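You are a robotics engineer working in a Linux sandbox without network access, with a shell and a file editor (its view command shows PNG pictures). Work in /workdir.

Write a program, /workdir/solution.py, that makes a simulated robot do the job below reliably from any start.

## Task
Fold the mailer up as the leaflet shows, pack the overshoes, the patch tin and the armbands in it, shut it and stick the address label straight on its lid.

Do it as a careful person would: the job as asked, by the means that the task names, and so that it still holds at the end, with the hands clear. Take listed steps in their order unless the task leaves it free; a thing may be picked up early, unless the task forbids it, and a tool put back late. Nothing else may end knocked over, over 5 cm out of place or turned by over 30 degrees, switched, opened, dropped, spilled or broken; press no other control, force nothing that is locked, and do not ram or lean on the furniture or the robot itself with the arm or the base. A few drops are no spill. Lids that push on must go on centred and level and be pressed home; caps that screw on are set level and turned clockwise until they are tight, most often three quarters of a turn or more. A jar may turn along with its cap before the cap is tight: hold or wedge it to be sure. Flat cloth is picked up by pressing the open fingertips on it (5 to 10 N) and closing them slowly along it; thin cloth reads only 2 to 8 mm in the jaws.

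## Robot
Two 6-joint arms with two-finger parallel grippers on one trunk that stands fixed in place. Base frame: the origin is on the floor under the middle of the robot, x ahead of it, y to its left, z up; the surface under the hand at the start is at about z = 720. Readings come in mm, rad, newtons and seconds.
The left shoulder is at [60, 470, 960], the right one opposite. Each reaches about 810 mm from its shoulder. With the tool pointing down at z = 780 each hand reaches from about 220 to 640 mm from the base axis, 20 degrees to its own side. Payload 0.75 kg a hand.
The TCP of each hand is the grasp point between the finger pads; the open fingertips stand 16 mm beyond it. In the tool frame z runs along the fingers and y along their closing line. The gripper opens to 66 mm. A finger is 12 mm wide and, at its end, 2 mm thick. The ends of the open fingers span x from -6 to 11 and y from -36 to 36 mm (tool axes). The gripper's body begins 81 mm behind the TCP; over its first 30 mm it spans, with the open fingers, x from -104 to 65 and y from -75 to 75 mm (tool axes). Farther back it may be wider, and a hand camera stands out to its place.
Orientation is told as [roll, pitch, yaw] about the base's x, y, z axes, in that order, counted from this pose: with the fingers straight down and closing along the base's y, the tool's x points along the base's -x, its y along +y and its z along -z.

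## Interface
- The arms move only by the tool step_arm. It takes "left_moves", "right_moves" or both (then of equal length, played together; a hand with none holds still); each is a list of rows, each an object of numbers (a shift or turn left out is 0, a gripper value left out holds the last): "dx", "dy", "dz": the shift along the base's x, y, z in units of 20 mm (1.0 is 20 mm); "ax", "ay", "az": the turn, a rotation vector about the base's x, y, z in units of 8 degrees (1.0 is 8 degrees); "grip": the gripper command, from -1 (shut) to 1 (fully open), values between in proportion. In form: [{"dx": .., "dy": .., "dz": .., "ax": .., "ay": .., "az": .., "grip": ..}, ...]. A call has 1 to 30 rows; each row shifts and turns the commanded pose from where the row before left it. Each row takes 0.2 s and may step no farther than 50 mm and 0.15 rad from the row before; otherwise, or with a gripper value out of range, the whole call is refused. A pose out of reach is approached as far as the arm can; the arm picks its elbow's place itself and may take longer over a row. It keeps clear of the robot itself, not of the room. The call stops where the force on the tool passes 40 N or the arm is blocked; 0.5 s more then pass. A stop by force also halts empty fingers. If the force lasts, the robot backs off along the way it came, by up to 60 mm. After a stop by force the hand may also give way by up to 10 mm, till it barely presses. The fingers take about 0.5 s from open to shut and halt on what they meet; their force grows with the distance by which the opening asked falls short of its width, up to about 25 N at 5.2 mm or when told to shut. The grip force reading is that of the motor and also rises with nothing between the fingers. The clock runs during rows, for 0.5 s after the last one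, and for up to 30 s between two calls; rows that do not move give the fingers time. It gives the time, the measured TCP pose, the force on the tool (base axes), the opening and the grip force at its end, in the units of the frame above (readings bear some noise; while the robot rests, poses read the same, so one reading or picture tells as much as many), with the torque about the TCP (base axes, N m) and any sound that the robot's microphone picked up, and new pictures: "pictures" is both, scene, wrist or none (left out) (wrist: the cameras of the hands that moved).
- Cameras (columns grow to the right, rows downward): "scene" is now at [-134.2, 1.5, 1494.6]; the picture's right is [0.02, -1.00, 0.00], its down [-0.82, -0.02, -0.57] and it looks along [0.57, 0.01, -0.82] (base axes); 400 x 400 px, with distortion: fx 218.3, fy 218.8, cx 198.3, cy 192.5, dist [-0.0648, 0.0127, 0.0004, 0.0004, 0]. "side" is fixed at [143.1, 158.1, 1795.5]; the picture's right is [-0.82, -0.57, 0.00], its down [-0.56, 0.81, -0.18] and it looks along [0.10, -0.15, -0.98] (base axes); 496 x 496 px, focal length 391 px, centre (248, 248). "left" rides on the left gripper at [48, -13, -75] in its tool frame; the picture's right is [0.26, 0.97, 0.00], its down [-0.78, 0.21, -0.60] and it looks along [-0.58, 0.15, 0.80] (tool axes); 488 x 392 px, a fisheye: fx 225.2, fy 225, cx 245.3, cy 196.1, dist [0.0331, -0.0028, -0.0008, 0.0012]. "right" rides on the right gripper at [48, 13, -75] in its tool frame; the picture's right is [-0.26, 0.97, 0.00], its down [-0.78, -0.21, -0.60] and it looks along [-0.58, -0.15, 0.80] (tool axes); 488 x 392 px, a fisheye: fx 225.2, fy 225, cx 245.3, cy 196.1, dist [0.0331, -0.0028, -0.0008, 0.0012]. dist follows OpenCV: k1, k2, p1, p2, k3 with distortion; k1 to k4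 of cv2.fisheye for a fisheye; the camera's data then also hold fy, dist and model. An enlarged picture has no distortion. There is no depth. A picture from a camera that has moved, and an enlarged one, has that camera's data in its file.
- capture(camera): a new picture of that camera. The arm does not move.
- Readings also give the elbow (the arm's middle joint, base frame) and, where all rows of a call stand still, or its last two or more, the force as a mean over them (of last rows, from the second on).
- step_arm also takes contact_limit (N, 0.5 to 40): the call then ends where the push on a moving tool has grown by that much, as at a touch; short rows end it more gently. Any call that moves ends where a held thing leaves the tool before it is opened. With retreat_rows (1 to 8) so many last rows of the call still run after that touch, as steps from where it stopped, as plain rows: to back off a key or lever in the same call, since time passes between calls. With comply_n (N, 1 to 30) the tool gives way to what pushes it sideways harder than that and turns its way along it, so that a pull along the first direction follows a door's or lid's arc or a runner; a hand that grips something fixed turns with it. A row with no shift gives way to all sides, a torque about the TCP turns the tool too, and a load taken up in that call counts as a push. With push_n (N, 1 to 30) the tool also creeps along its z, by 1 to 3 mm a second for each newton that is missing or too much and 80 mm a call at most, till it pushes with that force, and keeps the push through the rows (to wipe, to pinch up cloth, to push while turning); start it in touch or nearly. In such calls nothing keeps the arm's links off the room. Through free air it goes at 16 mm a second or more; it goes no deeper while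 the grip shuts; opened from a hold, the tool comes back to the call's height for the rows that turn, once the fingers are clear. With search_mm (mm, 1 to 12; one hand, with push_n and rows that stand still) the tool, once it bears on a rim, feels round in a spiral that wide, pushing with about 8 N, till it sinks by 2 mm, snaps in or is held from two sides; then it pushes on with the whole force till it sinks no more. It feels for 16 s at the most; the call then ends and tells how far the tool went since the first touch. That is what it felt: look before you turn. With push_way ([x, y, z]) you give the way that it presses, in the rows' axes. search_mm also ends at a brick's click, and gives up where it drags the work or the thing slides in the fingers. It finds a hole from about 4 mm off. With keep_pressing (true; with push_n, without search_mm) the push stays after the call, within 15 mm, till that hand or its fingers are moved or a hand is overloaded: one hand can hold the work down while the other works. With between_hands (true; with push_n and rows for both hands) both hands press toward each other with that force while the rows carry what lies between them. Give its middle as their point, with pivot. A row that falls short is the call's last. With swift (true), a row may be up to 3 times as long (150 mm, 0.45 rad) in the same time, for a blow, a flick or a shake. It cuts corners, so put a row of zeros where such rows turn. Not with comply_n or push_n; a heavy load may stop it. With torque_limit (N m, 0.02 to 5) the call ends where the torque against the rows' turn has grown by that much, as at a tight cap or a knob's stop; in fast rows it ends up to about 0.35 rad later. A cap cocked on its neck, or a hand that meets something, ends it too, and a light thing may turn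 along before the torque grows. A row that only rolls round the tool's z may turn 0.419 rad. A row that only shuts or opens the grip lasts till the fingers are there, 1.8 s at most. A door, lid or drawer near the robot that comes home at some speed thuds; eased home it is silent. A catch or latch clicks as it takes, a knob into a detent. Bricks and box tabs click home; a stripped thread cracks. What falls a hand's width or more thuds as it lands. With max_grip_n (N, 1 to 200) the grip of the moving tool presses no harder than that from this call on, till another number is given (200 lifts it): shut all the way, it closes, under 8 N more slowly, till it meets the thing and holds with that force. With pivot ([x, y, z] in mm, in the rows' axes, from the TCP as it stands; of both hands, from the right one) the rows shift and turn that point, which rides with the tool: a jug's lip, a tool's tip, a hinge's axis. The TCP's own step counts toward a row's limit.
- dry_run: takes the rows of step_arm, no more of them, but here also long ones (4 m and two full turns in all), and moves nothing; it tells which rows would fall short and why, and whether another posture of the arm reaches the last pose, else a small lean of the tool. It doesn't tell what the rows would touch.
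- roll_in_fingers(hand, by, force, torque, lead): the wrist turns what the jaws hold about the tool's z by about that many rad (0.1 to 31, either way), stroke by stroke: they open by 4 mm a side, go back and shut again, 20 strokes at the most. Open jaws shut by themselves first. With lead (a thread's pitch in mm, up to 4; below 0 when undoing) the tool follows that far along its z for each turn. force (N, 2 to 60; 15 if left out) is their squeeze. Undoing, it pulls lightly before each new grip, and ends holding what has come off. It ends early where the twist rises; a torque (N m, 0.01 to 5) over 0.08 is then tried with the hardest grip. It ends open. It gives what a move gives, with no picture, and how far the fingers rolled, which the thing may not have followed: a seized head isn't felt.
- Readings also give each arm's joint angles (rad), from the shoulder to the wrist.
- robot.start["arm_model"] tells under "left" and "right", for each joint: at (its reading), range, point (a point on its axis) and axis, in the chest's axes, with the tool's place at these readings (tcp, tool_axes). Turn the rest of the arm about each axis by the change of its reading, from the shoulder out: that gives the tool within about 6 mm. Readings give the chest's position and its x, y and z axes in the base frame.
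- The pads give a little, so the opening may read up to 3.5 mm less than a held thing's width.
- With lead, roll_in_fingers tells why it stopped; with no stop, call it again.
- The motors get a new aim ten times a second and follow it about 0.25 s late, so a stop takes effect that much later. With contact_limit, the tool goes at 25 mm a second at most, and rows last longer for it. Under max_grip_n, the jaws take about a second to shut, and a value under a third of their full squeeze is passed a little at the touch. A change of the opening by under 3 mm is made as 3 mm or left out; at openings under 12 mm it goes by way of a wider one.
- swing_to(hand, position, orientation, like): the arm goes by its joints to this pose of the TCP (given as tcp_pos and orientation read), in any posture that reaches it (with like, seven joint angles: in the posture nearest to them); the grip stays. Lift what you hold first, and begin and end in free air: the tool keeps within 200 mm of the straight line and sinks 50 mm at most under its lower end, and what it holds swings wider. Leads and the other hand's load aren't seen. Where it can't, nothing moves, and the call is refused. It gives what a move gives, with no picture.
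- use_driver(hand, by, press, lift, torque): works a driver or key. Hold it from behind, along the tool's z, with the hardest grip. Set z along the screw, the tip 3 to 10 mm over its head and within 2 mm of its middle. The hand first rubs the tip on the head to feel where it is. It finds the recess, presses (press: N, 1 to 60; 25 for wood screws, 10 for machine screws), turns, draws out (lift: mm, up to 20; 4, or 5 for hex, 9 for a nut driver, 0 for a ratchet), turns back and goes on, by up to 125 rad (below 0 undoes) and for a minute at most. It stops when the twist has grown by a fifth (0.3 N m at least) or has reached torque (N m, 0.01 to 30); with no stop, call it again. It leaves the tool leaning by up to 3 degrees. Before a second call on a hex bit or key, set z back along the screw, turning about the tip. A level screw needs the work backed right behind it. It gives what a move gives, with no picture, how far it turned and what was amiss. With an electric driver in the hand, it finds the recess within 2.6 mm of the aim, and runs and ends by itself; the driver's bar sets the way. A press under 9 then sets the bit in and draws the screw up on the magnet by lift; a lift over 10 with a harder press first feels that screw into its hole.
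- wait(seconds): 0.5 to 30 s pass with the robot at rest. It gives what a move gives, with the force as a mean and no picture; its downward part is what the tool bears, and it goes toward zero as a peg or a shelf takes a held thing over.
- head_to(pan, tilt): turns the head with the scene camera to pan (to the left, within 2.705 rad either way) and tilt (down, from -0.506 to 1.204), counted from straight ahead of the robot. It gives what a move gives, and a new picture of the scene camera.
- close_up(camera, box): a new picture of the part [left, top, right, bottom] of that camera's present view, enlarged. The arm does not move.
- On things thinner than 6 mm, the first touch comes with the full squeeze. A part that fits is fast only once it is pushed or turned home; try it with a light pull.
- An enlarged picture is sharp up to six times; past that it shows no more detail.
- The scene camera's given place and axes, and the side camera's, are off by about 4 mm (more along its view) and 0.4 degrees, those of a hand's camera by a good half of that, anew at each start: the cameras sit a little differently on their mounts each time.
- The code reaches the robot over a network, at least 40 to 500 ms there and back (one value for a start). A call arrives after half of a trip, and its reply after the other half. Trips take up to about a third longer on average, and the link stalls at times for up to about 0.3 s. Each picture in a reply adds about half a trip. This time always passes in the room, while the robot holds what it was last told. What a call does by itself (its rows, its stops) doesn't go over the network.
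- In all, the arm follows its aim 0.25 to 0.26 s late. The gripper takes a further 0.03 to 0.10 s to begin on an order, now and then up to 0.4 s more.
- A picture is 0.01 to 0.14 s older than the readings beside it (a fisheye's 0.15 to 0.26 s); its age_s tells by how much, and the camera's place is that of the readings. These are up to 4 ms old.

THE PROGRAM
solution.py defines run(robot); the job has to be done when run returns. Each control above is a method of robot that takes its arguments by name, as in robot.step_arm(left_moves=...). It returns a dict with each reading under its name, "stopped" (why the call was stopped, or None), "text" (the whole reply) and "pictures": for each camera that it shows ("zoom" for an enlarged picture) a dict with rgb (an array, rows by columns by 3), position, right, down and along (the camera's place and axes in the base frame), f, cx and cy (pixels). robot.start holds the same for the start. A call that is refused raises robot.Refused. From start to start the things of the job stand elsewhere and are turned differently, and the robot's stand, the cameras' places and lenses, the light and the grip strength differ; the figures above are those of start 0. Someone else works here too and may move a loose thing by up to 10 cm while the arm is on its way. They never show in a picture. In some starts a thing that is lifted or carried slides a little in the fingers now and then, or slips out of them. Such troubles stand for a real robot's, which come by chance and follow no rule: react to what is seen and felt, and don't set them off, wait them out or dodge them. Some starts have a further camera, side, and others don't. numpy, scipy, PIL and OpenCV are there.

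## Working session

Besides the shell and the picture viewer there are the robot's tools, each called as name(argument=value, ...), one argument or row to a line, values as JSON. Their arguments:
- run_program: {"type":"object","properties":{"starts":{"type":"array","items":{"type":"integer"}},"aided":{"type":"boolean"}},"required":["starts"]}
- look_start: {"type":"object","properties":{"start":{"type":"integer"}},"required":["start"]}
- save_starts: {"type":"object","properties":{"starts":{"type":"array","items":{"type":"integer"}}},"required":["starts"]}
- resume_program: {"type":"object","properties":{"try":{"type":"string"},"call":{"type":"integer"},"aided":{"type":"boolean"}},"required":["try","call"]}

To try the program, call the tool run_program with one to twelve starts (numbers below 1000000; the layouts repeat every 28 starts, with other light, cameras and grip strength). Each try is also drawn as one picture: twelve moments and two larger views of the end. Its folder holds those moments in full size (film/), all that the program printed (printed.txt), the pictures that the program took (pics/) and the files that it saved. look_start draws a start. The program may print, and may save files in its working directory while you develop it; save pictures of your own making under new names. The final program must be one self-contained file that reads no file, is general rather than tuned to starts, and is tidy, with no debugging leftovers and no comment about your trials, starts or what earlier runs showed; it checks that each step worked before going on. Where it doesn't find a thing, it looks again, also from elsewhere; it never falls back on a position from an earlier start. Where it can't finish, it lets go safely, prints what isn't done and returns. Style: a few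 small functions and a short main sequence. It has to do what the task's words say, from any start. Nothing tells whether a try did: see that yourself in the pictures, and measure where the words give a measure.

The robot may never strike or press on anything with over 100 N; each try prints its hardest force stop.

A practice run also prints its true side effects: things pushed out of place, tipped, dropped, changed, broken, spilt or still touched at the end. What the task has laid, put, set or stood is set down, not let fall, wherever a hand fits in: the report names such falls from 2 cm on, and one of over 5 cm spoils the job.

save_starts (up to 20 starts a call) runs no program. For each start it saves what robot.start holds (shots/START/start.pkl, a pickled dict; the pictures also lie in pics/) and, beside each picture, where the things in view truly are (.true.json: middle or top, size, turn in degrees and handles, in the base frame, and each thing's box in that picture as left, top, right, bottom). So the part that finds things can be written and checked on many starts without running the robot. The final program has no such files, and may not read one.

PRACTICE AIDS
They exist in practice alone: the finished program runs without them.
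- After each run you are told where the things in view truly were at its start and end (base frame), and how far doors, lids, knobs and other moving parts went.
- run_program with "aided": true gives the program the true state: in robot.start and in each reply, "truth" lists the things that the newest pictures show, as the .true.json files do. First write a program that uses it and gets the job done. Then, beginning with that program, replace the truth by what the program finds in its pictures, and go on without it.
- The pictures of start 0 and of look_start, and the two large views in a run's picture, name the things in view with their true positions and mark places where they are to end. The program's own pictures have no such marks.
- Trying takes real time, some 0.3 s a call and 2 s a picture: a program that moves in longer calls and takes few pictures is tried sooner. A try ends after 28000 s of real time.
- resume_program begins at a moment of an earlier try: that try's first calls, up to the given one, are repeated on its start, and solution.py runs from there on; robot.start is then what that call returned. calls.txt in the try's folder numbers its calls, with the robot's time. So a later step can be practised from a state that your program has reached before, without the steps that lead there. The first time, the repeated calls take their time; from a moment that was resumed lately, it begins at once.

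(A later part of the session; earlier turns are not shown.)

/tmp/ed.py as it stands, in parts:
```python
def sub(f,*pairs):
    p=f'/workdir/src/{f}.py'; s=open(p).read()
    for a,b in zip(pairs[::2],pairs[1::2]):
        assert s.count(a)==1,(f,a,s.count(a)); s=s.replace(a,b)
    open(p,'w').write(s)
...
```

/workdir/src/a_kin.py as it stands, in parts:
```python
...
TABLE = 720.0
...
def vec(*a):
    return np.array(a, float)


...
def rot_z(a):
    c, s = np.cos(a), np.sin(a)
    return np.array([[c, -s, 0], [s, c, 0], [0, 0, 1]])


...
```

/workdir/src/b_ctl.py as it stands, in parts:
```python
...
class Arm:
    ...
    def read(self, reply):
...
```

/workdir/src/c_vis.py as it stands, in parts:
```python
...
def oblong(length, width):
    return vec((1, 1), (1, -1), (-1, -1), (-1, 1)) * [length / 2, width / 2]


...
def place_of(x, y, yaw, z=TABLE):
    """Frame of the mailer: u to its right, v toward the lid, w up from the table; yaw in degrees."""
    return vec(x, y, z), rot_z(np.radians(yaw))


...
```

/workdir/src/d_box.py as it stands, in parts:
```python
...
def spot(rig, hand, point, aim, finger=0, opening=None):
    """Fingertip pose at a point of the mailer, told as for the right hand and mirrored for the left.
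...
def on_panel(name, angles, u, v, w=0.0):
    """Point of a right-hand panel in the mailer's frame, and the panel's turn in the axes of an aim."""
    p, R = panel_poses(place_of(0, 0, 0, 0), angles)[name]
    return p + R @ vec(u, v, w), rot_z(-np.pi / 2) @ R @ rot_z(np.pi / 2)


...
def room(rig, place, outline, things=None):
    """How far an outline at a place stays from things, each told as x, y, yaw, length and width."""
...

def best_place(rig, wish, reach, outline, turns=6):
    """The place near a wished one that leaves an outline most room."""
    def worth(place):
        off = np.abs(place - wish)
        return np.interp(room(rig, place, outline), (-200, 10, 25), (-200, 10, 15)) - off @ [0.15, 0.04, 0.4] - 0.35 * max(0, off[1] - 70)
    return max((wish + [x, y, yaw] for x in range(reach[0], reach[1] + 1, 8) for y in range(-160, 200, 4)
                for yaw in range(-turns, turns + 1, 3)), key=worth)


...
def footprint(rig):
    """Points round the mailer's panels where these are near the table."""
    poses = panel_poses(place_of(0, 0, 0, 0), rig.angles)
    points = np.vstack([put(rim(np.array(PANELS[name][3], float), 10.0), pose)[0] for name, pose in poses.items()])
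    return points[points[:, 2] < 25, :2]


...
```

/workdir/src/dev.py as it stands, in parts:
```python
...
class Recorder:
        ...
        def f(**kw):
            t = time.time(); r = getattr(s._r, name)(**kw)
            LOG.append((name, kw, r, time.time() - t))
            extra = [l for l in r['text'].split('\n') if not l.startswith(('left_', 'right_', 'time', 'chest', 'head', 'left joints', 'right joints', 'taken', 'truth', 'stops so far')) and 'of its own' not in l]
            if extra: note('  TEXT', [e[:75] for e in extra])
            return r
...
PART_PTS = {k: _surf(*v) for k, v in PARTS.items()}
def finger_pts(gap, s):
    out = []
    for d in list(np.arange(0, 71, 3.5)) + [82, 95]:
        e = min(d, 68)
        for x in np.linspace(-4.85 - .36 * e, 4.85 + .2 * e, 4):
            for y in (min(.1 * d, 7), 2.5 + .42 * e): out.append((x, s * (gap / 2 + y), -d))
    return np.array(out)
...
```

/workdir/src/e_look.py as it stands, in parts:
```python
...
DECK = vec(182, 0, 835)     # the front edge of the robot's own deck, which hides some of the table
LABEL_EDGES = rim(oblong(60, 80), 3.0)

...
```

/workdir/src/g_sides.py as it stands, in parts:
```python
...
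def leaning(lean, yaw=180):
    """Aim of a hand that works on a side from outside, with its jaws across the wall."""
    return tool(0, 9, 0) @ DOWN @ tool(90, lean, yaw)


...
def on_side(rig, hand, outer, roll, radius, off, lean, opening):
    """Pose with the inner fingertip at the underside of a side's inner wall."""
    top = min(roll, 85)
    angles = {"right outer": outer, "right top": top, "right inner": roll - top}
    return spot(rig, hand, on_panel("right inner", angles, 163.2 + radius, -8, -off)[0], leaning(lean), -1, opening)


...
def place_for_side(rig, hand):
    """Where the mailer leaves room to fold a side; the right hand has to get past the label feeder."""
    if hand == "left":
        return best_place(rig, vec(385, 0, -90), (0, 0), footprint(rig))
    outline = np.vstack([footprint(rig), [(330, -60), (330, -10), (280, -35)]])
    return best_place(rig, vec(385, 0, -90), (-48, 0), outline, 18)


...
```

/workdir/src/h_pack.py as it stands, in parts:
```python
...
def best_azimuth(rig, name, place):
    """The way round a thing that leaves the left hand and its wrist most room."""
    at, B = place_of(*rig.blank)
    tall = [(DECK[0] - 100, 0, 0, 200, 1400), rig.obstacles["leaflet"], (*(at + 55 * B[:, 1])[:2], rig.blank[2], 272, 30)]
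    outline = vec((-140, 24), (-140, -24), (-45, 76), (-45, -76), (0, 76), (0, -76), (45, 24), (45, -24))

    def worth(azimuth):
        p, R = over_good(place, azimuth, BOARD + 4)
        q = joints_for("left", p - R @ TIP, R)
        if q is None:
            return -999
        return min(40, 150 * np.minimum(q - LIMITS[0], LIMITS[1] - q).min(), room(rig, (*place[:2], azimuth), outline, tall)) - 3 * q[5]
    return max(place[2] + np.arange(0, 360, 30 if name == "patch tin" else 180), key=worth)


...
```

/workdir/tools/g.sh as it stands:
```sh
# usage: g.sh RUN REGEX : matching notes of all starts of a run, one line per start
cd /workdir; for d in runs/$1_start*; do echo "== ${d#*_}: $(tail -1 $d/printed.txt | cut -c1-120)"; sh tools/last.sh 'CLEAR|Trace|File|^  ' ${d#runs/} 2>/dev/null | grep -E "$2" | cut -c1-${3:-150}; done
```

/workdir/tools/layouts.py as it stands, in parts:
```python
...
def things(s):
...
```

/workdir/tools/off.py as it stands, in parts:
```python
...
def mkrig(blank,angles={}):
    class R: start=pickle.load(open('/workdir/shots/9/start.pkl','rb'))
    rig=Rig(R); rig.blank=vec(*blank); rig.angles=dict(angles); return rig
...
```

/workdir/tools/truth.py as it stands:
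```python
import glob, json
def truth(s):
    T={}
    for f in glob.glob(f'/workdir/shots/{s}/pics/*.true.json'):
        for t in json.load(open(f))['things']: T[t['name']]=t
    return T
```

```bash
cd /workdir; cat tools/off.py | head -60; cat > /tmp/hand.py <<'E'
exec(open('/workdir/tools/off.py').read())
rig=mkrig((400,0,-90))
at,B=place_of(*rig.blank)
for u,v,z,lean in ((240,-22,130,38),(240,-22,45,38),(226,-22,20,38),(206,-22,18,38),(190,-10,28,30)):
    p,R=spot(rig,'right',(u,v,z),leaning(lean,0),-1,60)
    W={k:v@R.T+p for k,v in PART_PTS.items()}
    W['finger']=np.vstack([finger_pts(60,s) for s in (1,-1)])@R.T+p
    print(u,v,z)
    for k,P in W.items():
        L=(P-at)@B
        lo=L[L[:,2]<82]; mid=L[(L[:,2]<120)]
        if len(mid): print('  ',k,'low',(lo.min(0).round(),lo.max(0).round()) if len(lo) else '', 'mid',mid.min(0).round(),mid.max(0).round())
E
python3 /tmp/hand.py; python3 /tmp/places.py
```

```text
import sys,pickle,glob,numpy as np,itertools
src=''.join(open(f).read()+'\n' for f in sorted(glob.glob('/workdir/src/[a-z]_*.py'))+['/workdir/src/dev.py']); exec(src)
def mkrig(blank,angles={}):
    class R: start=pickle.load(open('/workdir/shots/9/start.pkl','rb'))
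    rig=Rig(R); rig.blank=vec(*blank); rig.angles=dict(angles); return rig
def clear(rig,poses,gaps,fingers=True,skip=(),n=4,only=None,things=()):
    qs={h:rig.arms[h].solve(*p[:2]) for h,p in poses.items()}
    c=clearances({h:p[:2] for h,p in poses.items()},gaps,qs,panel_poses(place_of(*rig.blank),rig.angles),things=things,fingers=fingers,only=only)
    return [(round(d),w) for d,w in c if not any(s in w for s in skip)][:n]
def ik(rig,h,p):
    q=rig.arms[h].solve(*p[:2])
    return None if q is None else (np.round(q,2).tolist(), round(np.degrees(apart(rig.arms[h].pose(q),p)[1])))
240 -22 130
240 -22 45
   rail low  mid [295. -53.  89.] [354.  -4. 119.]
   fish low  mid [266. -95. 101.] [292. -65. 118.]
   finger low (array([193., -46.,  43.]), array([308.,   0.,  82.])) mid [191. -51.  43.] [323.   1. 120.]
226 -22 20
   rail low (array([300., -51.,  64.]), array([330.,  -4.,  81.])) mid [251. -57.  64.] [340.  -4. 119.]
   d405 low  mid [282.  22. 111.] [282.  76. 120.]
   fish low (array([271., -93.,  76.]), array([271., -65.,  81.])) mid [233. -99.  76.] [285. -65. 119.]
   stalk low  mid [259. -94.  95.] [296. -51. 120.]
   motor low  mid [300. -62. 111.] [310.  -5. 120.]
   finger low (array([177., -50.,  18.]), array([309.,   1.,  82.])) mid [177. -55.  18.] [309.   1. 120.]
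206 -22 18
   rail low (array([280., -51.,  62.]), array([310.,  -4.,  82.])) mid [231. -57.  62.] [320.  -4. 120.]
   d405 low  mid [250.  21. 109.] [270.  76. 119.]
   fish low (array([241., -94.,  74.]), array([251., -65.,  82.])) mid [213. -99.  74.] [265. -65. 119.]
   stalk low  mid [228. -95.  93.] [276. -51. 119.]
   motor low  mid [280. -62. 109.] [290.  -5. 119.]
   finger low (array([157., -50.,  16.]), array([289.,   1.,  81.])) mid [157. -57.  16.] [289.   1. 120.]
190 -10 28
   rail low  mid [222. -43.  84.] [292.   6. 120.]
   fish low  mid [183. -86.  90.] [237. -54. 118.]
   stalk low  mid [221. -81. 110.] [233. -40. 119.]
   finger low (array([136., -37.,  26.]), array([258.,  12.,  82.])) mid [136. -43.  26.] [264.  12. 120.]
0 [385 -32 -90]  15 | [385  48 -90]  53 {'rail-label feeder': 17} 1.7
1 [385  72 -90]  15 | [385  72 -90]  21 {} 1.8
2 [385   0 -90]  55 | [385  16 -90] 116 {} 1.8
3 [385 -80 -90]  11 | [385   8 -90]  52 {} 1.8
4 [385  28 -90]  24 | [ 369   28 -108]  26 {'fish-deck': 6, 'stalk-deck': 6, 'finger-label': 13, 'rail-label': 16, 'finger-label feeder': 19} 1.8
5 [385  92 -90]  11 | [ 377   68 -108]  15 {'fish-deck': 13, 'stalk-deck': 14} 1.8
6 [385  72 -90]  16 | [ 385   72 -108]  15 {'finger-label': 13, 'fish-deck': 20, 'finger-label feeder': 12, 'rail-label': 17} 1.8
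7 [385  80 -90]  10 | [ 353   64 -108]  15 {'fish-deck': -8, 'stalk-deck': -6, 'rail-deck': 12, 'motor-deck': 15} 1.8
8 [385   0 -90]  27 | [ 385   12 -102]  28 {'finger-label': 18, 'rail-label': 20} 1.8
9 [385  28 -90]   6 | [ 385   48 -105]  14 {} 1.8
10 [385 -40 -90]  22 | [385  52 -90]  36 {} 1.8
11 [385  16 -90]  25 | [385   8 -96]  25 {'finger-label': 14, 'finger-label feeder': 12, 'rail-label': 16, 'rail-label feeder': 17} 1.8
12 [385  60 -90]  12 | [ 385   64 -108]  15 {'finger-label': 12, 'fish-deck': 20, 'finger-label feeder': 14, 'rail-label': 16} 1.8
13 [385  16 -90]  14 | [ 385    4 -102]  15 {'finger-label feeder': 11, 'finger-label': 21, 'rail-label': 17, 'rail-label feeder': 16} 1.8
14 [385   0 -90]  50 | [385  72 -90]  59 {'rail-label feeder': 16} 1.8
15 [385   0 -90]  37 | [385   8 -90] 123 {'rail-label feeder': 20} 1.7
16 [385 -24 -90]  24 | [385  56 -90]  56 {} 1.7
17 [385  64 -90]  25 | [ 385   56 -102]  25 {'finger-label': 11, 'finger-label feeder': 13, 'rail-label': 14, 'rail-label feeder': 19} 1.8
18 [385  64 -90]  26 | [385  64 -90]  28 {} 1.8
19 [385  44 -90]  23 | [385  20 -72]  21 {'finger-label feeder': -6, 'fish-label feeder': -1, 'rail-label feeder': 7, 'fish-label': 15, 'stalk-label feeder': 18} 1.8
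20 [385 -72 -90]  19 | [385   0 -90]  77 {} 1.8
21 [385 -24 -90]  27 | [385   0 -90] 100 {} 1.7
22 [385  60 -90]  21 | [377  60 -90]  23 {'finger-label': 20, 'rail-label': 21} 1.8
23 [385  56 -90]  26 | [ 385   44 -105]  24 {'finger-label': 15, 'finger-label feeder': 15, 'rail-label': 19} 1.8
24 [385  16 -90]  18 | [ 385   44 -105]  31 {} 1.7
25 [385  68 -96]  23 | [385  64 -99]  24 {'finger-label feeder': 7, 'rail-label feeder': 9} 1.7
26 [385   0 -90]  71 | [385  60 -90]  79 {} 1.7
27 [385  72 -96]  14 | [ 385   72 -102]  15 {} 1.7
```

```bash
cd /workdir; python3 - <<'E'
exec(open('/workdir/tools/ed.py').read())
sub('src/g_sides.py','''    outline = np.vstack([footprint(rig), [(330, -60), (330, -10), (280, -35)]])
    return best_place(rig, vec(385, 0, -90), (-48, 0), outline, 18)''','''    outline = np.vstack([footprint(rig), [(330, -55), (330, -5), (285, -98), (250, -98), (280, -30), (240, -50), (200, -50)]])
    return best_place(rig, vec(385, 0, -90), (-48, 0), outline, 18, [UNDER_DECK])''')
sub('src/d_box.py','''def best_place(rig, wish, reach, outline, turns=6):
    """The place near a wished one that leaves an outline most room."""
    def worth(place):
        off = np.abs(place - wish)
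        return np.interp(room(rig, place, outline), (-200, 10, 25), (-200, 10, 15))''','''def best_place(rig, wish, reach, outline, turns=6, also=()):
    """The place near a wished one that leaves an outline most room."""
    def worth(place):
        off, gap = np.abs(place - wish), room(rig, place, outline, [*rig.obstacles.values(), *also])
        return np.interp(gap, (-200, 10, 25), (-200, 10, 15))''')
sub('src/e_look.py','''LABEL_EDGES =''','''UNDER_DECK = (DECK[0] - 100, 0, 0, 200, 1400)
LABEL_EDGES =''')
sub('src/h_pack.py','(DECK[0] - 100, 0, 0, 200, 1400)','UNDER_DECK')
E
cat tools/ed.py; python3 /tmp/places.py
```

```text
def sub(f,*pairs):
    p=f'/workdir/src/{f}.py'; s=open(p).read()
    for a,b in zip(pairs[::2],pairs[1::2]):
        assert s.count(a)==1,(f,a,s.count(a)); s=s.replace(a,b)
    open(p,'w').write(s)
def cut(f,a,b,new):
    p=f'/workdir/src/{f}.py'; s=open(p).read(); i=s.index(a); j=s.index(b,i+1) if b else len(s)
    open(p,'w').write(s[:i]+new+s[j:])
0 [385 -32 -90]  15 | [385  48 -90]  53 {'rail-label feeder': 17} 1.8
1 [385  72 -90]  15 | [385  72 -90]  21 {} 1.8
2 [385   0 -90]  55 | [385  16 -90] 116 {} 1.8
3 [385 -80 -90]  11 | [385   8 -90]  52 {} 1.8
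4 [385  28 -90]  24 | [ 369   28 -108]  26 {'fish-deck': 6, 'stalk-deck': 6, 'finger-label': 13, 'rail-label': 16, 'finger-label feeder': 19} 1.8
5 [385  92 -90]  11 | [ 377   68 -108]  15 {'fish-deck': 13, 'stalk-deck': 14} 1.9
6 [385  72 -90]  16 | [ 385   72 -108]  15 {'finger-label': 13, 'fish-deck': 20, 'finger-label feeder': 12, 'rail-label': 17} 1.8
7 [385  80 -90]  10 | [ 353   64 -108]  15 {'fish-deck': -8, 'stalk-deck': -6, 'rail-deck': 12, 'motor-deck': 15} 1.8
8 [385   0 -90]  27 | [ 385   12 -102]  28 {'finger-label': 18, 'rail-label': 20} 1.8
9 [385  28 -90]   6 | [ 385   48 -105]  14 {} 1.9
10 [385 -40 -90]  22 | [385  52 -90]  36 {} 1.8
11 [385  16 -90]  25 | [385   8 -96]  25 {'finger-label': 14, 'finger-label feeder': 12, 'rail-label': 16, 'rail-label feeder': 17} 1.7
12 [385  60 -90]  12 | [ 385   64 -108]  15 {'finger-label': 12, 'fish-deck': 20, 'finger-label feeder': 14, 'rail-label': 16} 1.8
13 [385  16 -90]  14 | [ 385    4 -102]  15 {'finger-label feeder': 11, 'finger-label': 21, 'rail-label': 17, 'rail-label feeder': 16} 1.8
14 [385   0 -90]  50 | [385  72 -90]  59 {'rail-label feeder': 16} 1.8
15 [385   0 -90]  37 | [385   8 -90] 123 {'rail-label feeder': 20} 1.7
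16 [385 -24 -90]  24 | [385  56 -90]  56 {} 1.7
17 [385  64 -90]  25 | [ 385   56 -102]  25 {'finger-label': 11, 'finger-label feeder': 13, 'rail-label': 14, 'rail-label feeder': 19} 1.8
18 [385  64 -90]  26 | [385  64 -90]  28 {} 1.9
19 [385  44 -90]  23 | [385  20 -72]  21 {'finger-label feeder': -6, 'fish-label feeder': -1, 'rail-label feeder': 7, 'fish-label': 15, 'stalk-label feeder': 18} 1.8
20 [385 -72 -90]  19 | [385   0 -90]  77 {} 1.7
21 [385 -24 -90]  27 | [385   0 -90] 100 {} 1.8
22 [385  60 -90]  21 | [377  60 -90]  23 {'finger-label': 20, 'rail-label': 21} 1.9
23 [385  56 -90]  26 | [ 385   44 -105]  24 {'finger-label': 15, 'finger-label feeder': 15, 'rail-label': 19} 1.9
24 [385  16 -90]  18 | [ 385   44 -105]  31 {} 1.9
25 [385  68 -96]  23 | [385  64 -99]  24 {'finger-label feeder': 7, 'rail-label feeder': 9} 1.9
26 [385   0 -90]  71 | [385  60 -90]  79 {} 1.9
27 [385  72 -96]  14 | [ 385   72 -102]  15 {} 1.8Traceback (most recent call last):
  File "<stdin>", line 2, in <module>
  File "<string>", line 2, in sub
FileNotFoundError: [Errno 2] No such file or directory: '/workdir/src/src/g_sides.py.py'
```

```bash
cd /workdir; python3 - <<'E'
exec(open('/workdir/tools/ed.py').read())
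sub('g_sides','''    outline = np.vstack([footprint(rig), [(330, -60), (330, -10), (280, -35)]])
    return best_place(rig, vec(385, 0, -90), (-48, 0), outline, 18)''','''    outline = np.vstack([footprint(rig), [(330, -55), (330, -5), (285, -98), (250, -98), (280, -30), (240, -50), (200, -50)]])
    return best_place(rig, vec(385, 0, -90), (-48, 0), outline, 18, [UNDER_DECK])''')
sub('d_box','''def best_place(rig, wish, reach, outline, turns=6):
    """The place near a wished one that leaves an outline most room."""
    def worth(place):
        off = np.abs(place - wish)
        return np.interp(room(rig, place, outline), (-200, 10, 25), (-200, 10, 15))''','''def best_place(rig, wish, reach, outline, turns=6, also=()):
    """The place near a wished one that leaves an outline most room."""
    def worth(place):
        off, gap = np.abs(place - wish), room(rig, place, outline, [*rig.obstacles.values(), *also])
        return np.interp(gap, (-200, 10, 25), (-200, 10, 15))''')
sub('e_look','''LABEL_EDGES = ''','''UNDER_DECK = (DECK[0] - 100, 0, 0, 200, 1400)
LABEL_EDGES = ''')
sub('h_pack','(DECK[0] - 100, 0, 0, 200, 1400)','UNDER_DECK')
E
python3 /tmp/places.py
```

```text
0 [385 -32 -90]  15 | [385  52 -90]  53 {'rail-label feeder': 19} 2.2
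1 [385  72 -90]  15 | [385  72 -90]  21 {} 2.1
2 [385   0 -90]  55 | [385  20 -90] 116 {} 2.1
3 [385 -80 -90]  11 | [385   8 -90]  52 {} 2.0
4 [385  28 -90]  24 | [ 377   36 -108]  29 {'finger-label': 7, 'fish-deck': 13, 'stalk-deck': 14, 'rail-label': 10, 'finger-label feeder': 17} 2.0
5 [385  92 -90]  11 | [ 385   68 -108]  15 {'fish-deck': 20} 2.0
6 [385  72 -90]  16 | [ 385   68 -108]  15 {'finger-label': 12, 'fish-deck': 20, 'finger-label feeder': 9, 'rail-label': 16} 2.0
7 [385  80 -90]  10 | [385  84 -99]  12 {'finger-label': 1, 'rail-label': 3, 'finger-label feeder': 2, 'rail-label feeder': 21} 2.0
8 [385   0 -90]  27 | [ 385   28 -102]  30 {} 1.9
9 [385  28 -90]   6 | [ 385   44 -105]  17 {'finger-label': 21, 'rail-label': 21} 2.0
10 [385 -40 -90]  22 | [385  56 -90]  36 {} 1.9
11 [385  16 -90]  25 | [385   4 -96]  23 {'finger-label': 13, 'finger-label feeder': 11, 'rail-label': 15, 'rail-label feeder': 18} 1.9
12 [385  60 -90]  12 | [ 385   60 -108]  18 {'finger-label': 11, 'fish-deck': 20, 'finger-label feeder': 10, 'rail-label': 15} 2.1
13 [385  16 -90]  14 | [ 385   24 -102]  17 {'finger-label feeder': 15, 'rail-label feeder': 19} 2.1
14 [385   0 -90]  50 | [385  68 -90]  58 {'rail-label feeder': 12} 2.1
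15 [385   0 -90]  37 | [385   8 -90] 123 {'rail-label feeder': 20} 2.0
16 [385 -24 -90]  24 | [385  60 -90]  56 {} 2.0
17 [385  64 -90]  25 | [ 385   52 -102]  23 {'finger-label': 9, 'finger-label feeder': 13, 'rail-label': 13, 'rail-label feeder': 20} 2.0
18 [385  64 -90]  26 | [385  64 -90]  28 {} 2.1
19 [385  44 -90]  23 | [ 385   20 -108]   6 {'finger-label': 0, 'finger-label feeder': -8, 'fish-deck': 20, 'rail-label': 0, 'rail-label feeder': 5} 2.1
20 [385 -72 -90]  19 | [385   0 -90]  77 {} 2.1
21 [385 -24 -90]  27 | [385   0 -90] 100 {} 2.1
22 [385  60 -90]  21 | [385  60 -93]  23 {} 2.1
23 [385  56 -90]  26 | [ 385   44 -105]  24 {'finger-label': 15, 'finger-label feeder': 15, 'rail-label': 19} 2.1
24 [385  16 -90]  18 | [ 385   56 -105]  32 {} 2.1
25 [385  68 -96]  23 | [ 385   52 -102]  23 {'finger-label feeder': 16, 'rail-label feeder': 21} 2.2
26 [385   0 -90]  71 | [385  60 -90]  79 {} 2.1
27 [385  72 -96]  14 | [ 385   72 -102]  15 {} 2.1
```

```bash
cd /workdir; cat > /tmp/draw.py <<'E'
exec(open('/workdir/tools/off.py').read())
sys.path.insert(0,'/workdir/tools')
from layouts import things
S5={'back':90,'front':90,'left back ear':90,'right back ear':90,'left front ear':90,'left outer':90,'left top':90,'left inner':90}
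ims=[]
for s in map(int,sys.argv[1:]):
    T,o=things(s); rig=mkrig((385,0,-90),S5)
    l=T['address label']; b=o['small order board']; f=o['label feeder']
    rig.obstacles={'board':(*b[1][:2],b[3],b[2][0],b[2][1]),'label':(*l['centre'][:2],l['yaw'],60,80),'feeder':(*f[1][:2],f[3],120,118),'leaflet':(670,0,0,100,620)}
    print(s,{k:np.round(v) for k,v in rig.obstacles.items()},f[2],f[1])
    rig.blank=place_for_side(rig,'right')
    im=np.full((560,900,3),255,np.uint8)
    px=lambda P:np.int32(np.c_[450-np.array(P)[:,1],700-np.array(P)[:,0]])
    for x,y,yaw,L,W in list(rig.obstacles.values())+[UNDER_DECK]:
        cv2.polylines(im,[px(oblong(L,W)@rot_z(np.radians(yaw))[:2,:2].T+[x,y])],True,(0,0,0))
    at,B=place_of(*rig.blank)
    for q in px(footprint(rig)@B[:2,:2].T+at[:2]): cv2.circle(im,tuple(map(int,q)),1,(150,150,0),-1)
    for u,v,z,lean in ((240,-22,45,38),(226,-22,20,38),(206,-22,18,38)):
        p,R=spot(rig,'right',(u,v,z),leaning(lean,0),-1,60)
        W=np.vstack([v@R.T+p for k,v in PART_PTS.items()]+[finger_pts(60,s_)@R.T+p for s_ in (1,-1)])
        for q in px(W[W[:,2]<TABLE+120]): cv2.circle(im,tuple(map(int,q)),1,(200,200,255),-1)
        for q in px(W[W[:,2]<TABLE+80]): cv2.circle(im,tuple(map(int,q)),1,(0,0,255),-1)
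    ims.append(im)
cv2.imwrite('/tmp/a.png',np.vstack(ims))
E
python3 /tmp/draw.py 7 19
```

```text
7 {'board': array([ 511.,  495., -108.,  150.,  270.]), 'label': array([ 379., -217.,  -87.,   60.,   80.]), 'feeder': array([ 421., -214.,  -87.,  120.,  118.]), 'leaflet': array([670,   0,   0, 100, 620])} [120.0, 118.0, 75.0] [ 421. -214.  757.]
19 {'board': array([423., 456.,  -5., 270., 150.]), 'label': array([ 311., -262., -105.,   60.,   80.]), 'feeder': array([ 353., -273., -105.,  120.,  118.]), 'leaflet': array([670,   0,   0, 100, 620])} [120, 118, 75] [ 352.5 -273.1  757.5]
```

View /tmp/a.png

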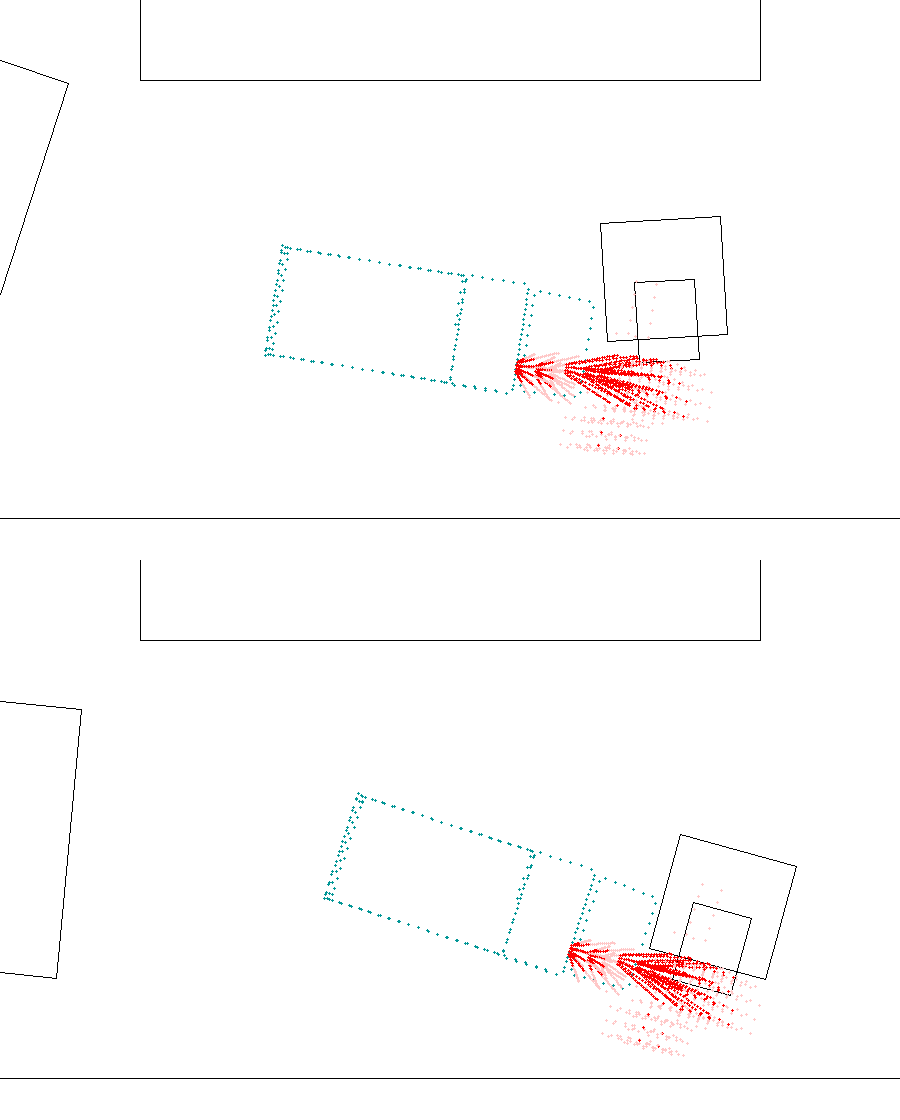

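```bash
cd /workdir; grep -n "def rim" -A14 src/c_vis.py; grep -n "def oblong" -A4 src/c_vis.py; cat > /tmp/hand2.py <<'E'
exec(open('/workdir/tools/off.py').read())
rig=mkrig((400,0,-90))
at,B=place_of(*rig.blank)
for w in ((45, 22, 36, 26, 15, 66),(60, 45, 36, 3, 15, 66), (75, 60, 38, 3, 15, 66),(90, 75, 40, 2, 12, 66),(92, 100, 41, 2, 10, 66),(92, 120, 42, 2, 6, 66),(92, 138, 43, 2, 3, 46)):
    p,R=on_side(rig,'right',*w)
    print(w,[ (B.T@(p+s*R[:,1]*w[-1]/2-at)).round() for s in (-1,1)])
for o,t,i in ((50,20,0),(52,56,40),(55,60,10),(60,10,60),(50,45,45)):
    A={'right outer':o,'right top':t,'right inner':i}
    print((o,t,i),[on_panel(n,A,u,0)[0][[0,2]].round() for n,u in (('right outer',156.6),('right top',163.2),('right inner',223.5))])
E
python3 /tmp/hand2.py; sh tools/g.sh 100 'AGAIN|CHECKP|SEE|\(' | grep -n "start129" | head -5; grep -n "" runs/100_start129/notes.txt | sed -n '60,140p' | cut -c1-220
```

```text
195:def rim(polygon, step=4.0, hole=False):
196-    """Points along a flat polygon's sides, with the sides' directions and outward normals."""
197-    after = np.roll(polygon, -1, 0)
198-    sense = np.sign((polygon[:, 0] * after[:, 1] - after[:, 0] * polygon[:, 1]).sum()) * (-1 if hole else 1)
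199-    rows = []
200-    for a, b in zip(polygon, after):
201-        n, t = int(np.linalg.norm(b - a) / step), unit(b - a)
202-        rows += [[(*(a + (k + 0.5) / n * (b - a)), 0), (*t, 0), (t[1] * sense, -t[0] * sense, 0)] for k in range(n)]
203-    return np.array(rows).transpose(1, 0, 2)
204-
205-
206-def put(edges, pose):
207-    return edges[0] @ pose[1].T + pose[0], edges[1] @ pose[1].T, edges[2] @ pose[1].T
208-
209-
117:def oblong(length, width):
118-    return vec((1, 1), (1, -1), (-1, -1), (-1, 1)) * [length / 2, width / 2]
119-
120-
121-def disc(radius):
(45, 22, 36, 26, 15, 66) [array([179.,  -8.,  75.]), array([242.,  -5.,  58.])]
(60, 45, 36, 3, 15, 66) [array([117.,  -8.,  98.]), array([181.,  -5.,  81.])]
(75, 60, 38, 3, 15, 66) [array([80., -8., 96.]), array([144.,  -5.,  79.])]
(90, 75, 40, 2, 12, 66) [array([49., -8., 79.]), array([113.,  -6.,  65.])]
(92, 100, 41, 2, 10, 66) [array([44., -8., 59.]), array([109.,  -6.,  47.])]
(92, 120, 42, 2, 6, 66) [array([48., -8., 45.]), array([113.,  -7.,  38.])]
(92, 138, 43, 2, 3, 46) [array([55., -8., 33.]), array([101.,  -8.,  31.])]
(50, 20, 0) [array([134.,  50.]), array([136.,  56.]), array([157., 113.])]
(52, 56, 40) [array([132.,  51.]), array([130.,  58.]), array([79., 90.])]
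(55, 60, 10) [array([130.,  53.]), array([127.,  59.]), array([ 92., 109.])]
(60, 10, 60) [array([125.,  56.]), array([127.,  63.]), array([ 88., 109.])]
(50, 45, 45) [array([134.,  50.]), array([133.,  57.]), array([87., 95.])]
769:== start129: Stopped: it did not work in four tries. Not done: fold the left side; fold the right side; pack the overshoes; pack the 
60:[204] CHECKPOINT s4
61:[207] SEE approach [378.  43. -96.] moved [ 0.  0. -0.] err  doubt 32 back:67/ front:48/
62:[212] taken [ 36.  -57.1   3.6] [-5.2 -3.8 11.8] 3.2
63:[215] SEE carry [386.  67. -92.] moved [ 1. -1. -2.] err  doubt 55 back:73/ front:84/
64:[220] front ear [ 60.4 -31.   29.2] [0.3 0.1 4.8] 0.0
65:[222] SEE fold_ear [386.  67. -92.] moved [0. 0. 0.] err  doubt 55 left front ear:97/ back:73/ front:84/
66:[226] tipped [ 36.4 -40.9  52.8] [-15.7 -17.9   4.8] 3.2
67:[228] under [207.6 -21.1  17.6] [-7.7  6.4  6.2] 60.1
68:[229] bent [189.8 -10.7  28.3] [-2.3  3.4 -8.7] 60.1
69:[232] stood [77.4 -6.  78.8] [-8.7 13.   5.4] 60.8
70:[236] SEE raise_side [390.  65. -93.] moved [ 4. -2. -1.] err  doubt 64 left outer:49/ left top:19/ back:74/ front:84/
71:[239] upright [109.2  47.7 115.5] [17.2 -6.  -5.9] 0.0
72:[243] SEE right_back_wall [390.  66. -93.] moved [-0.  1.  0.] err  doubt 57 back:87/ front:84/
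73:[247] (75, 60) [81.8 -5.3 97.3] [-9.7  9.8  1.5] 65.7
74:[248] (90, 75) [50.3 -4.6 81. ] [-10.1  10.4   3.9] 65.5
75:[249] (92, 100) [42.7 -3.8 60.9] [-7.9  8.9  7.1] 65.7
76:[250] (92, 120) [44.9 -3.4 49.3] [-7.3  9.   4.8] 65.9
77:[251] (92, 138) [52.8 -4.5 37.2] [-8.8  9.7  5.5] 46.2
78:[252] 38 [57.7 -3.8 19.8] [-9.2 13.4  7. ] 37.2
79:[253] 26 [67.9 -3.3 17.3] [ 8.3 -7.7  7.5] 26.0
80:[254] 17 [73.3 -3.5 17.3] [ 8.  -8.1 11.9] 21.0
81:[255] 9 [76.6 -3.3 17.3] [  8.9 -10.3   9.6] 17.6
82:[256]   TEXT ['stopped in row 2 (left hand): the held thing left the tool; the commanded p']
83:[256] AGAIN roll_side:1519>grip:341>send:242 the arm was stopped: stopped in row 2 (left hand): the held thing left the tool; the commanded pose is now the measured one
84:[268] SEE attempt [405.  67. -90.] moved [15.  2.  3.] err  doubt 133 front:50/ left front ear:93/ left outer:55/ left top:47/ back:83/
85:[271] SEE approach [405.  68. -90.] moved [ 0.  0. -0.] err  doubt 120 back:83/ front:50/
86:[276] taken [ 33.  -54.8   3.7] [ 5.8 13.1 12.5] 2.9
87:[279] SEE carry [393.  68. -91.] moved [ 8.  0. -1.] err  doubt 135 back:80/ front:82/
88:[282] upright [110.7  51.4 115.6] [17.3 -4.7 -5.4] 0.0
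89:[286] SEE right_back_wall [392.  68. -91.] moved [-1. -0. -0.] err  doubt 135 back:87/ front:82/
90:[290] (75, 60) [81.1 -4.8 95.6] [-9.8  7.9  1.7] 65.8
91:[291] (90, 75) [49.2 -4.8 78.6] [-9.2  9.3  2.2] 65.8
92:[292] (92, 100) [41.1 -2.1 74.2] [-19.3  17.6  26.3] 65.9
93:[293]   TEXT ['stopped in row 2 (left hand): the force on the tool passed its limit at 40 ']
94:[293] AGAIN roll_side:1506>go:1496>send:242 the arm was stopped: stopped in row 2 (left hand): the force on the tool passed its limit at 40 N (the readings are from after the stop); the commanded pose is now the measu
95:[304] SEE attempt [399.  68. -90.] moved [ 7. -1.  1.] err  doubt 76 front:50/ left front ear:93/ left outer:54/ left top:91/ back:82/
96:[307] SEE approach [399.  67. -91.] moved [ 0. -0. -0.] err  doubt 44 back:82/ front:50/
97:[312] taken [ 35.  -54.3   3.7] [ 5.  11.5 11.1] 3.9
98:[315] SEE carry [394.  69. -91.] moved [ 9.  1. -1.] err  doubt 61 back:79/ front:83/
99:[318] upright [110.3  50.9 115.9] [18.4 -5.2 -4.5] 0.0
100:[322] SEE right_back_wall [393.  69. -91.] moved [-0.  0.  0.] err  doubt 62 back:87/ front:82/
101:[326] (75, 60) [78.8 -5.5 97.1] [-9.7  7.2  2.4] 65.9
102:[327] (90, 75) [47.  -6.1 79.2] [-9.9 10.8  2.4] 65.9
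103:[328] (92, 100) [40.7 -2.5 74.3] [-19.   19.7  24.4] 65.9
104:[329]   TEXT ['stopped in row 2 (left hand): the force on the tool passed its limit at 40 ']
105:[329] AGAIN roll_side:1506>go:1496>send:242 the arm was stopped: stopped in row 2 (left hand): the force on the tool passed its limit at 40 N (the readings are from after the stop); the commanded pose is now the meas
106:[340] SEE attempt [400.  68. -91.] moved [ 7. -1.  0.] err  doubt 62 front:51/ left front ear:95/ left outer:53/ left top:91/ back:81/
107:[343] SEE approach [400.  68. -91.] moved [-0. -0. -0.] err  doubt 51 back:81/ front:51/
108:[348] taken [ 33.9 -54.1   3.8] [ 7.  15.9 12. ] 3.6
109:[351] SEE carry [393.  69. -92.] moved [ 8.  1. -2.] err  doubt 59 back:79/ front:83/
110:[354] upright [109.6  49.8 116.1] [17.7 -4.9 -5.6] 0.0
111:[358] SEE right_back_wall [392.  69. -91.] moved [-1. -0.  1.] err  doubt 62 back:87/ front:83/
112:[362] (75, 60) [81.2 -6.9 98. ] [-9.4  8.3  3. ] 65.8
113:[363] (90, 75) [49.5 -7.4 81.6] [-10.4   9.8   2.8] 65.8
114:[364] (92, 100) [42.8 -4.5 73.2] [-16.5  17.7  23.7] 65.9
115:[365]   TEXT ['stopped in row 2 (left hand): the force on the tool passed its limit at 40 ']
116:[365] AGAIN roll_side:1506>go:1496>send:242 the arm was stopped: stopped in row 2 (left hand): the force on the tool passed its limit at 40 N (the readings are from after the stop); the commanded pose is now the meas
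117:[365] Traceback (most recent call last):
118:  File "solution.py", line 2010, in main
119:    attempt(rig, *left[0])
120:    ~~~~~~~^^^^^^^^^^^^^^^
121:  File "solution.py", line 1988, in attempt
122:    raise Trouble("it did not work in four tries")
123:<run_path>.Trouble: it did not work in four tries
124:
```

```bash
cd /workdir; for f in runs/100_start*/notes.txt runs/095_start*/notes.txt; do echo -n "${f:5:12} "; grep -E "^\[[0-9]+\] (17|9|rolled|clicks) " $f | awk '{printf "%s:%s ", $2, $NF}'; echo; done
```

```text
100_start121 17:18.9 9:10.2 rolled:9.3 clicks:2 17:18.5 9:10.2 rolled:9.1 clicks:4 
100_start122 17:17.4 9:9.2 clicks:2 17:19.7 9:9.2 clicks:4 
100_start123 17:18.2 9:9.2 clicks:2 17:19.8 9:10.2 rolled:9.2 clicks:4 
100_start124 17:18.2 9:10.2 clicks:2 17:19.1 9:10.6 rolled:9.2 clicks:4 
100_start125 17:20.1 9:10.2 rolled:9.6 rolled:9.3 clicks:2 17:21.9 9:10.5 clicks:4 
100_start126 17:18.2 9:9.3 clicks:2 17:18.6 9:10.2 rolled:9.3 rolled:9.3 clicks:4 
100_start127 17:19.1 9:10.3 rolled:9.2 clicks:2 17:18.5 9:8.1 rolled:9.2 clicks:4 
100_start128 17:20.2 9:8.4 clicks:2 17:19.8 9:10.4 clicks:4 
100_start129 17:21.0 9:17.6 
100_start145 17:22.5 9:16.5 rolled:9.5 clicks:2 17:20.2 9:9.2 rolled:9.5 clicks:4 
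095_start112 17:18.4 9:10.1 rolled:9.0 clicks:2 17:19.4 9:8.3 rolled:9.4 clicks:4 
095_start113 17:18.2 9:9.2 rolled:9.2 clicks:2 17:17.2 9:9.2 clicks:4 
095_start114 17:18.3 9:9.9 rolled:9.3 clicks:2 17:18.6 9:9.3 clicks:4 
095_start115 17:18.1 9:8.1 clicks:2 17:23.3 9:15.9 rolled:9.2 clicks:4 
095_start116 17:20.0 9:10.5 rolled:9.5 clicks:2 17:22.2 9:12.0 rolled:9.8 clicks:4 
095_start117 
095_start118 17:17.1 9:8.7 rolled:9.1 clicks:2 17:17.1 9:8.7 clicks:4 
095_start119 17:17.4 9:8.5 clicks:2 17:16.3 9:9.8 clicks:4 
095_start120 17:21.4 9:18.2 rolled:9.2 clicks:2 17:23.8 9:21.8 rolled:9.6 clicks:4 
095_start130 17:17.4 9:12.5 clicks:2 17:18.7 9:10.0 rolled:9.0 clicks:4 
```

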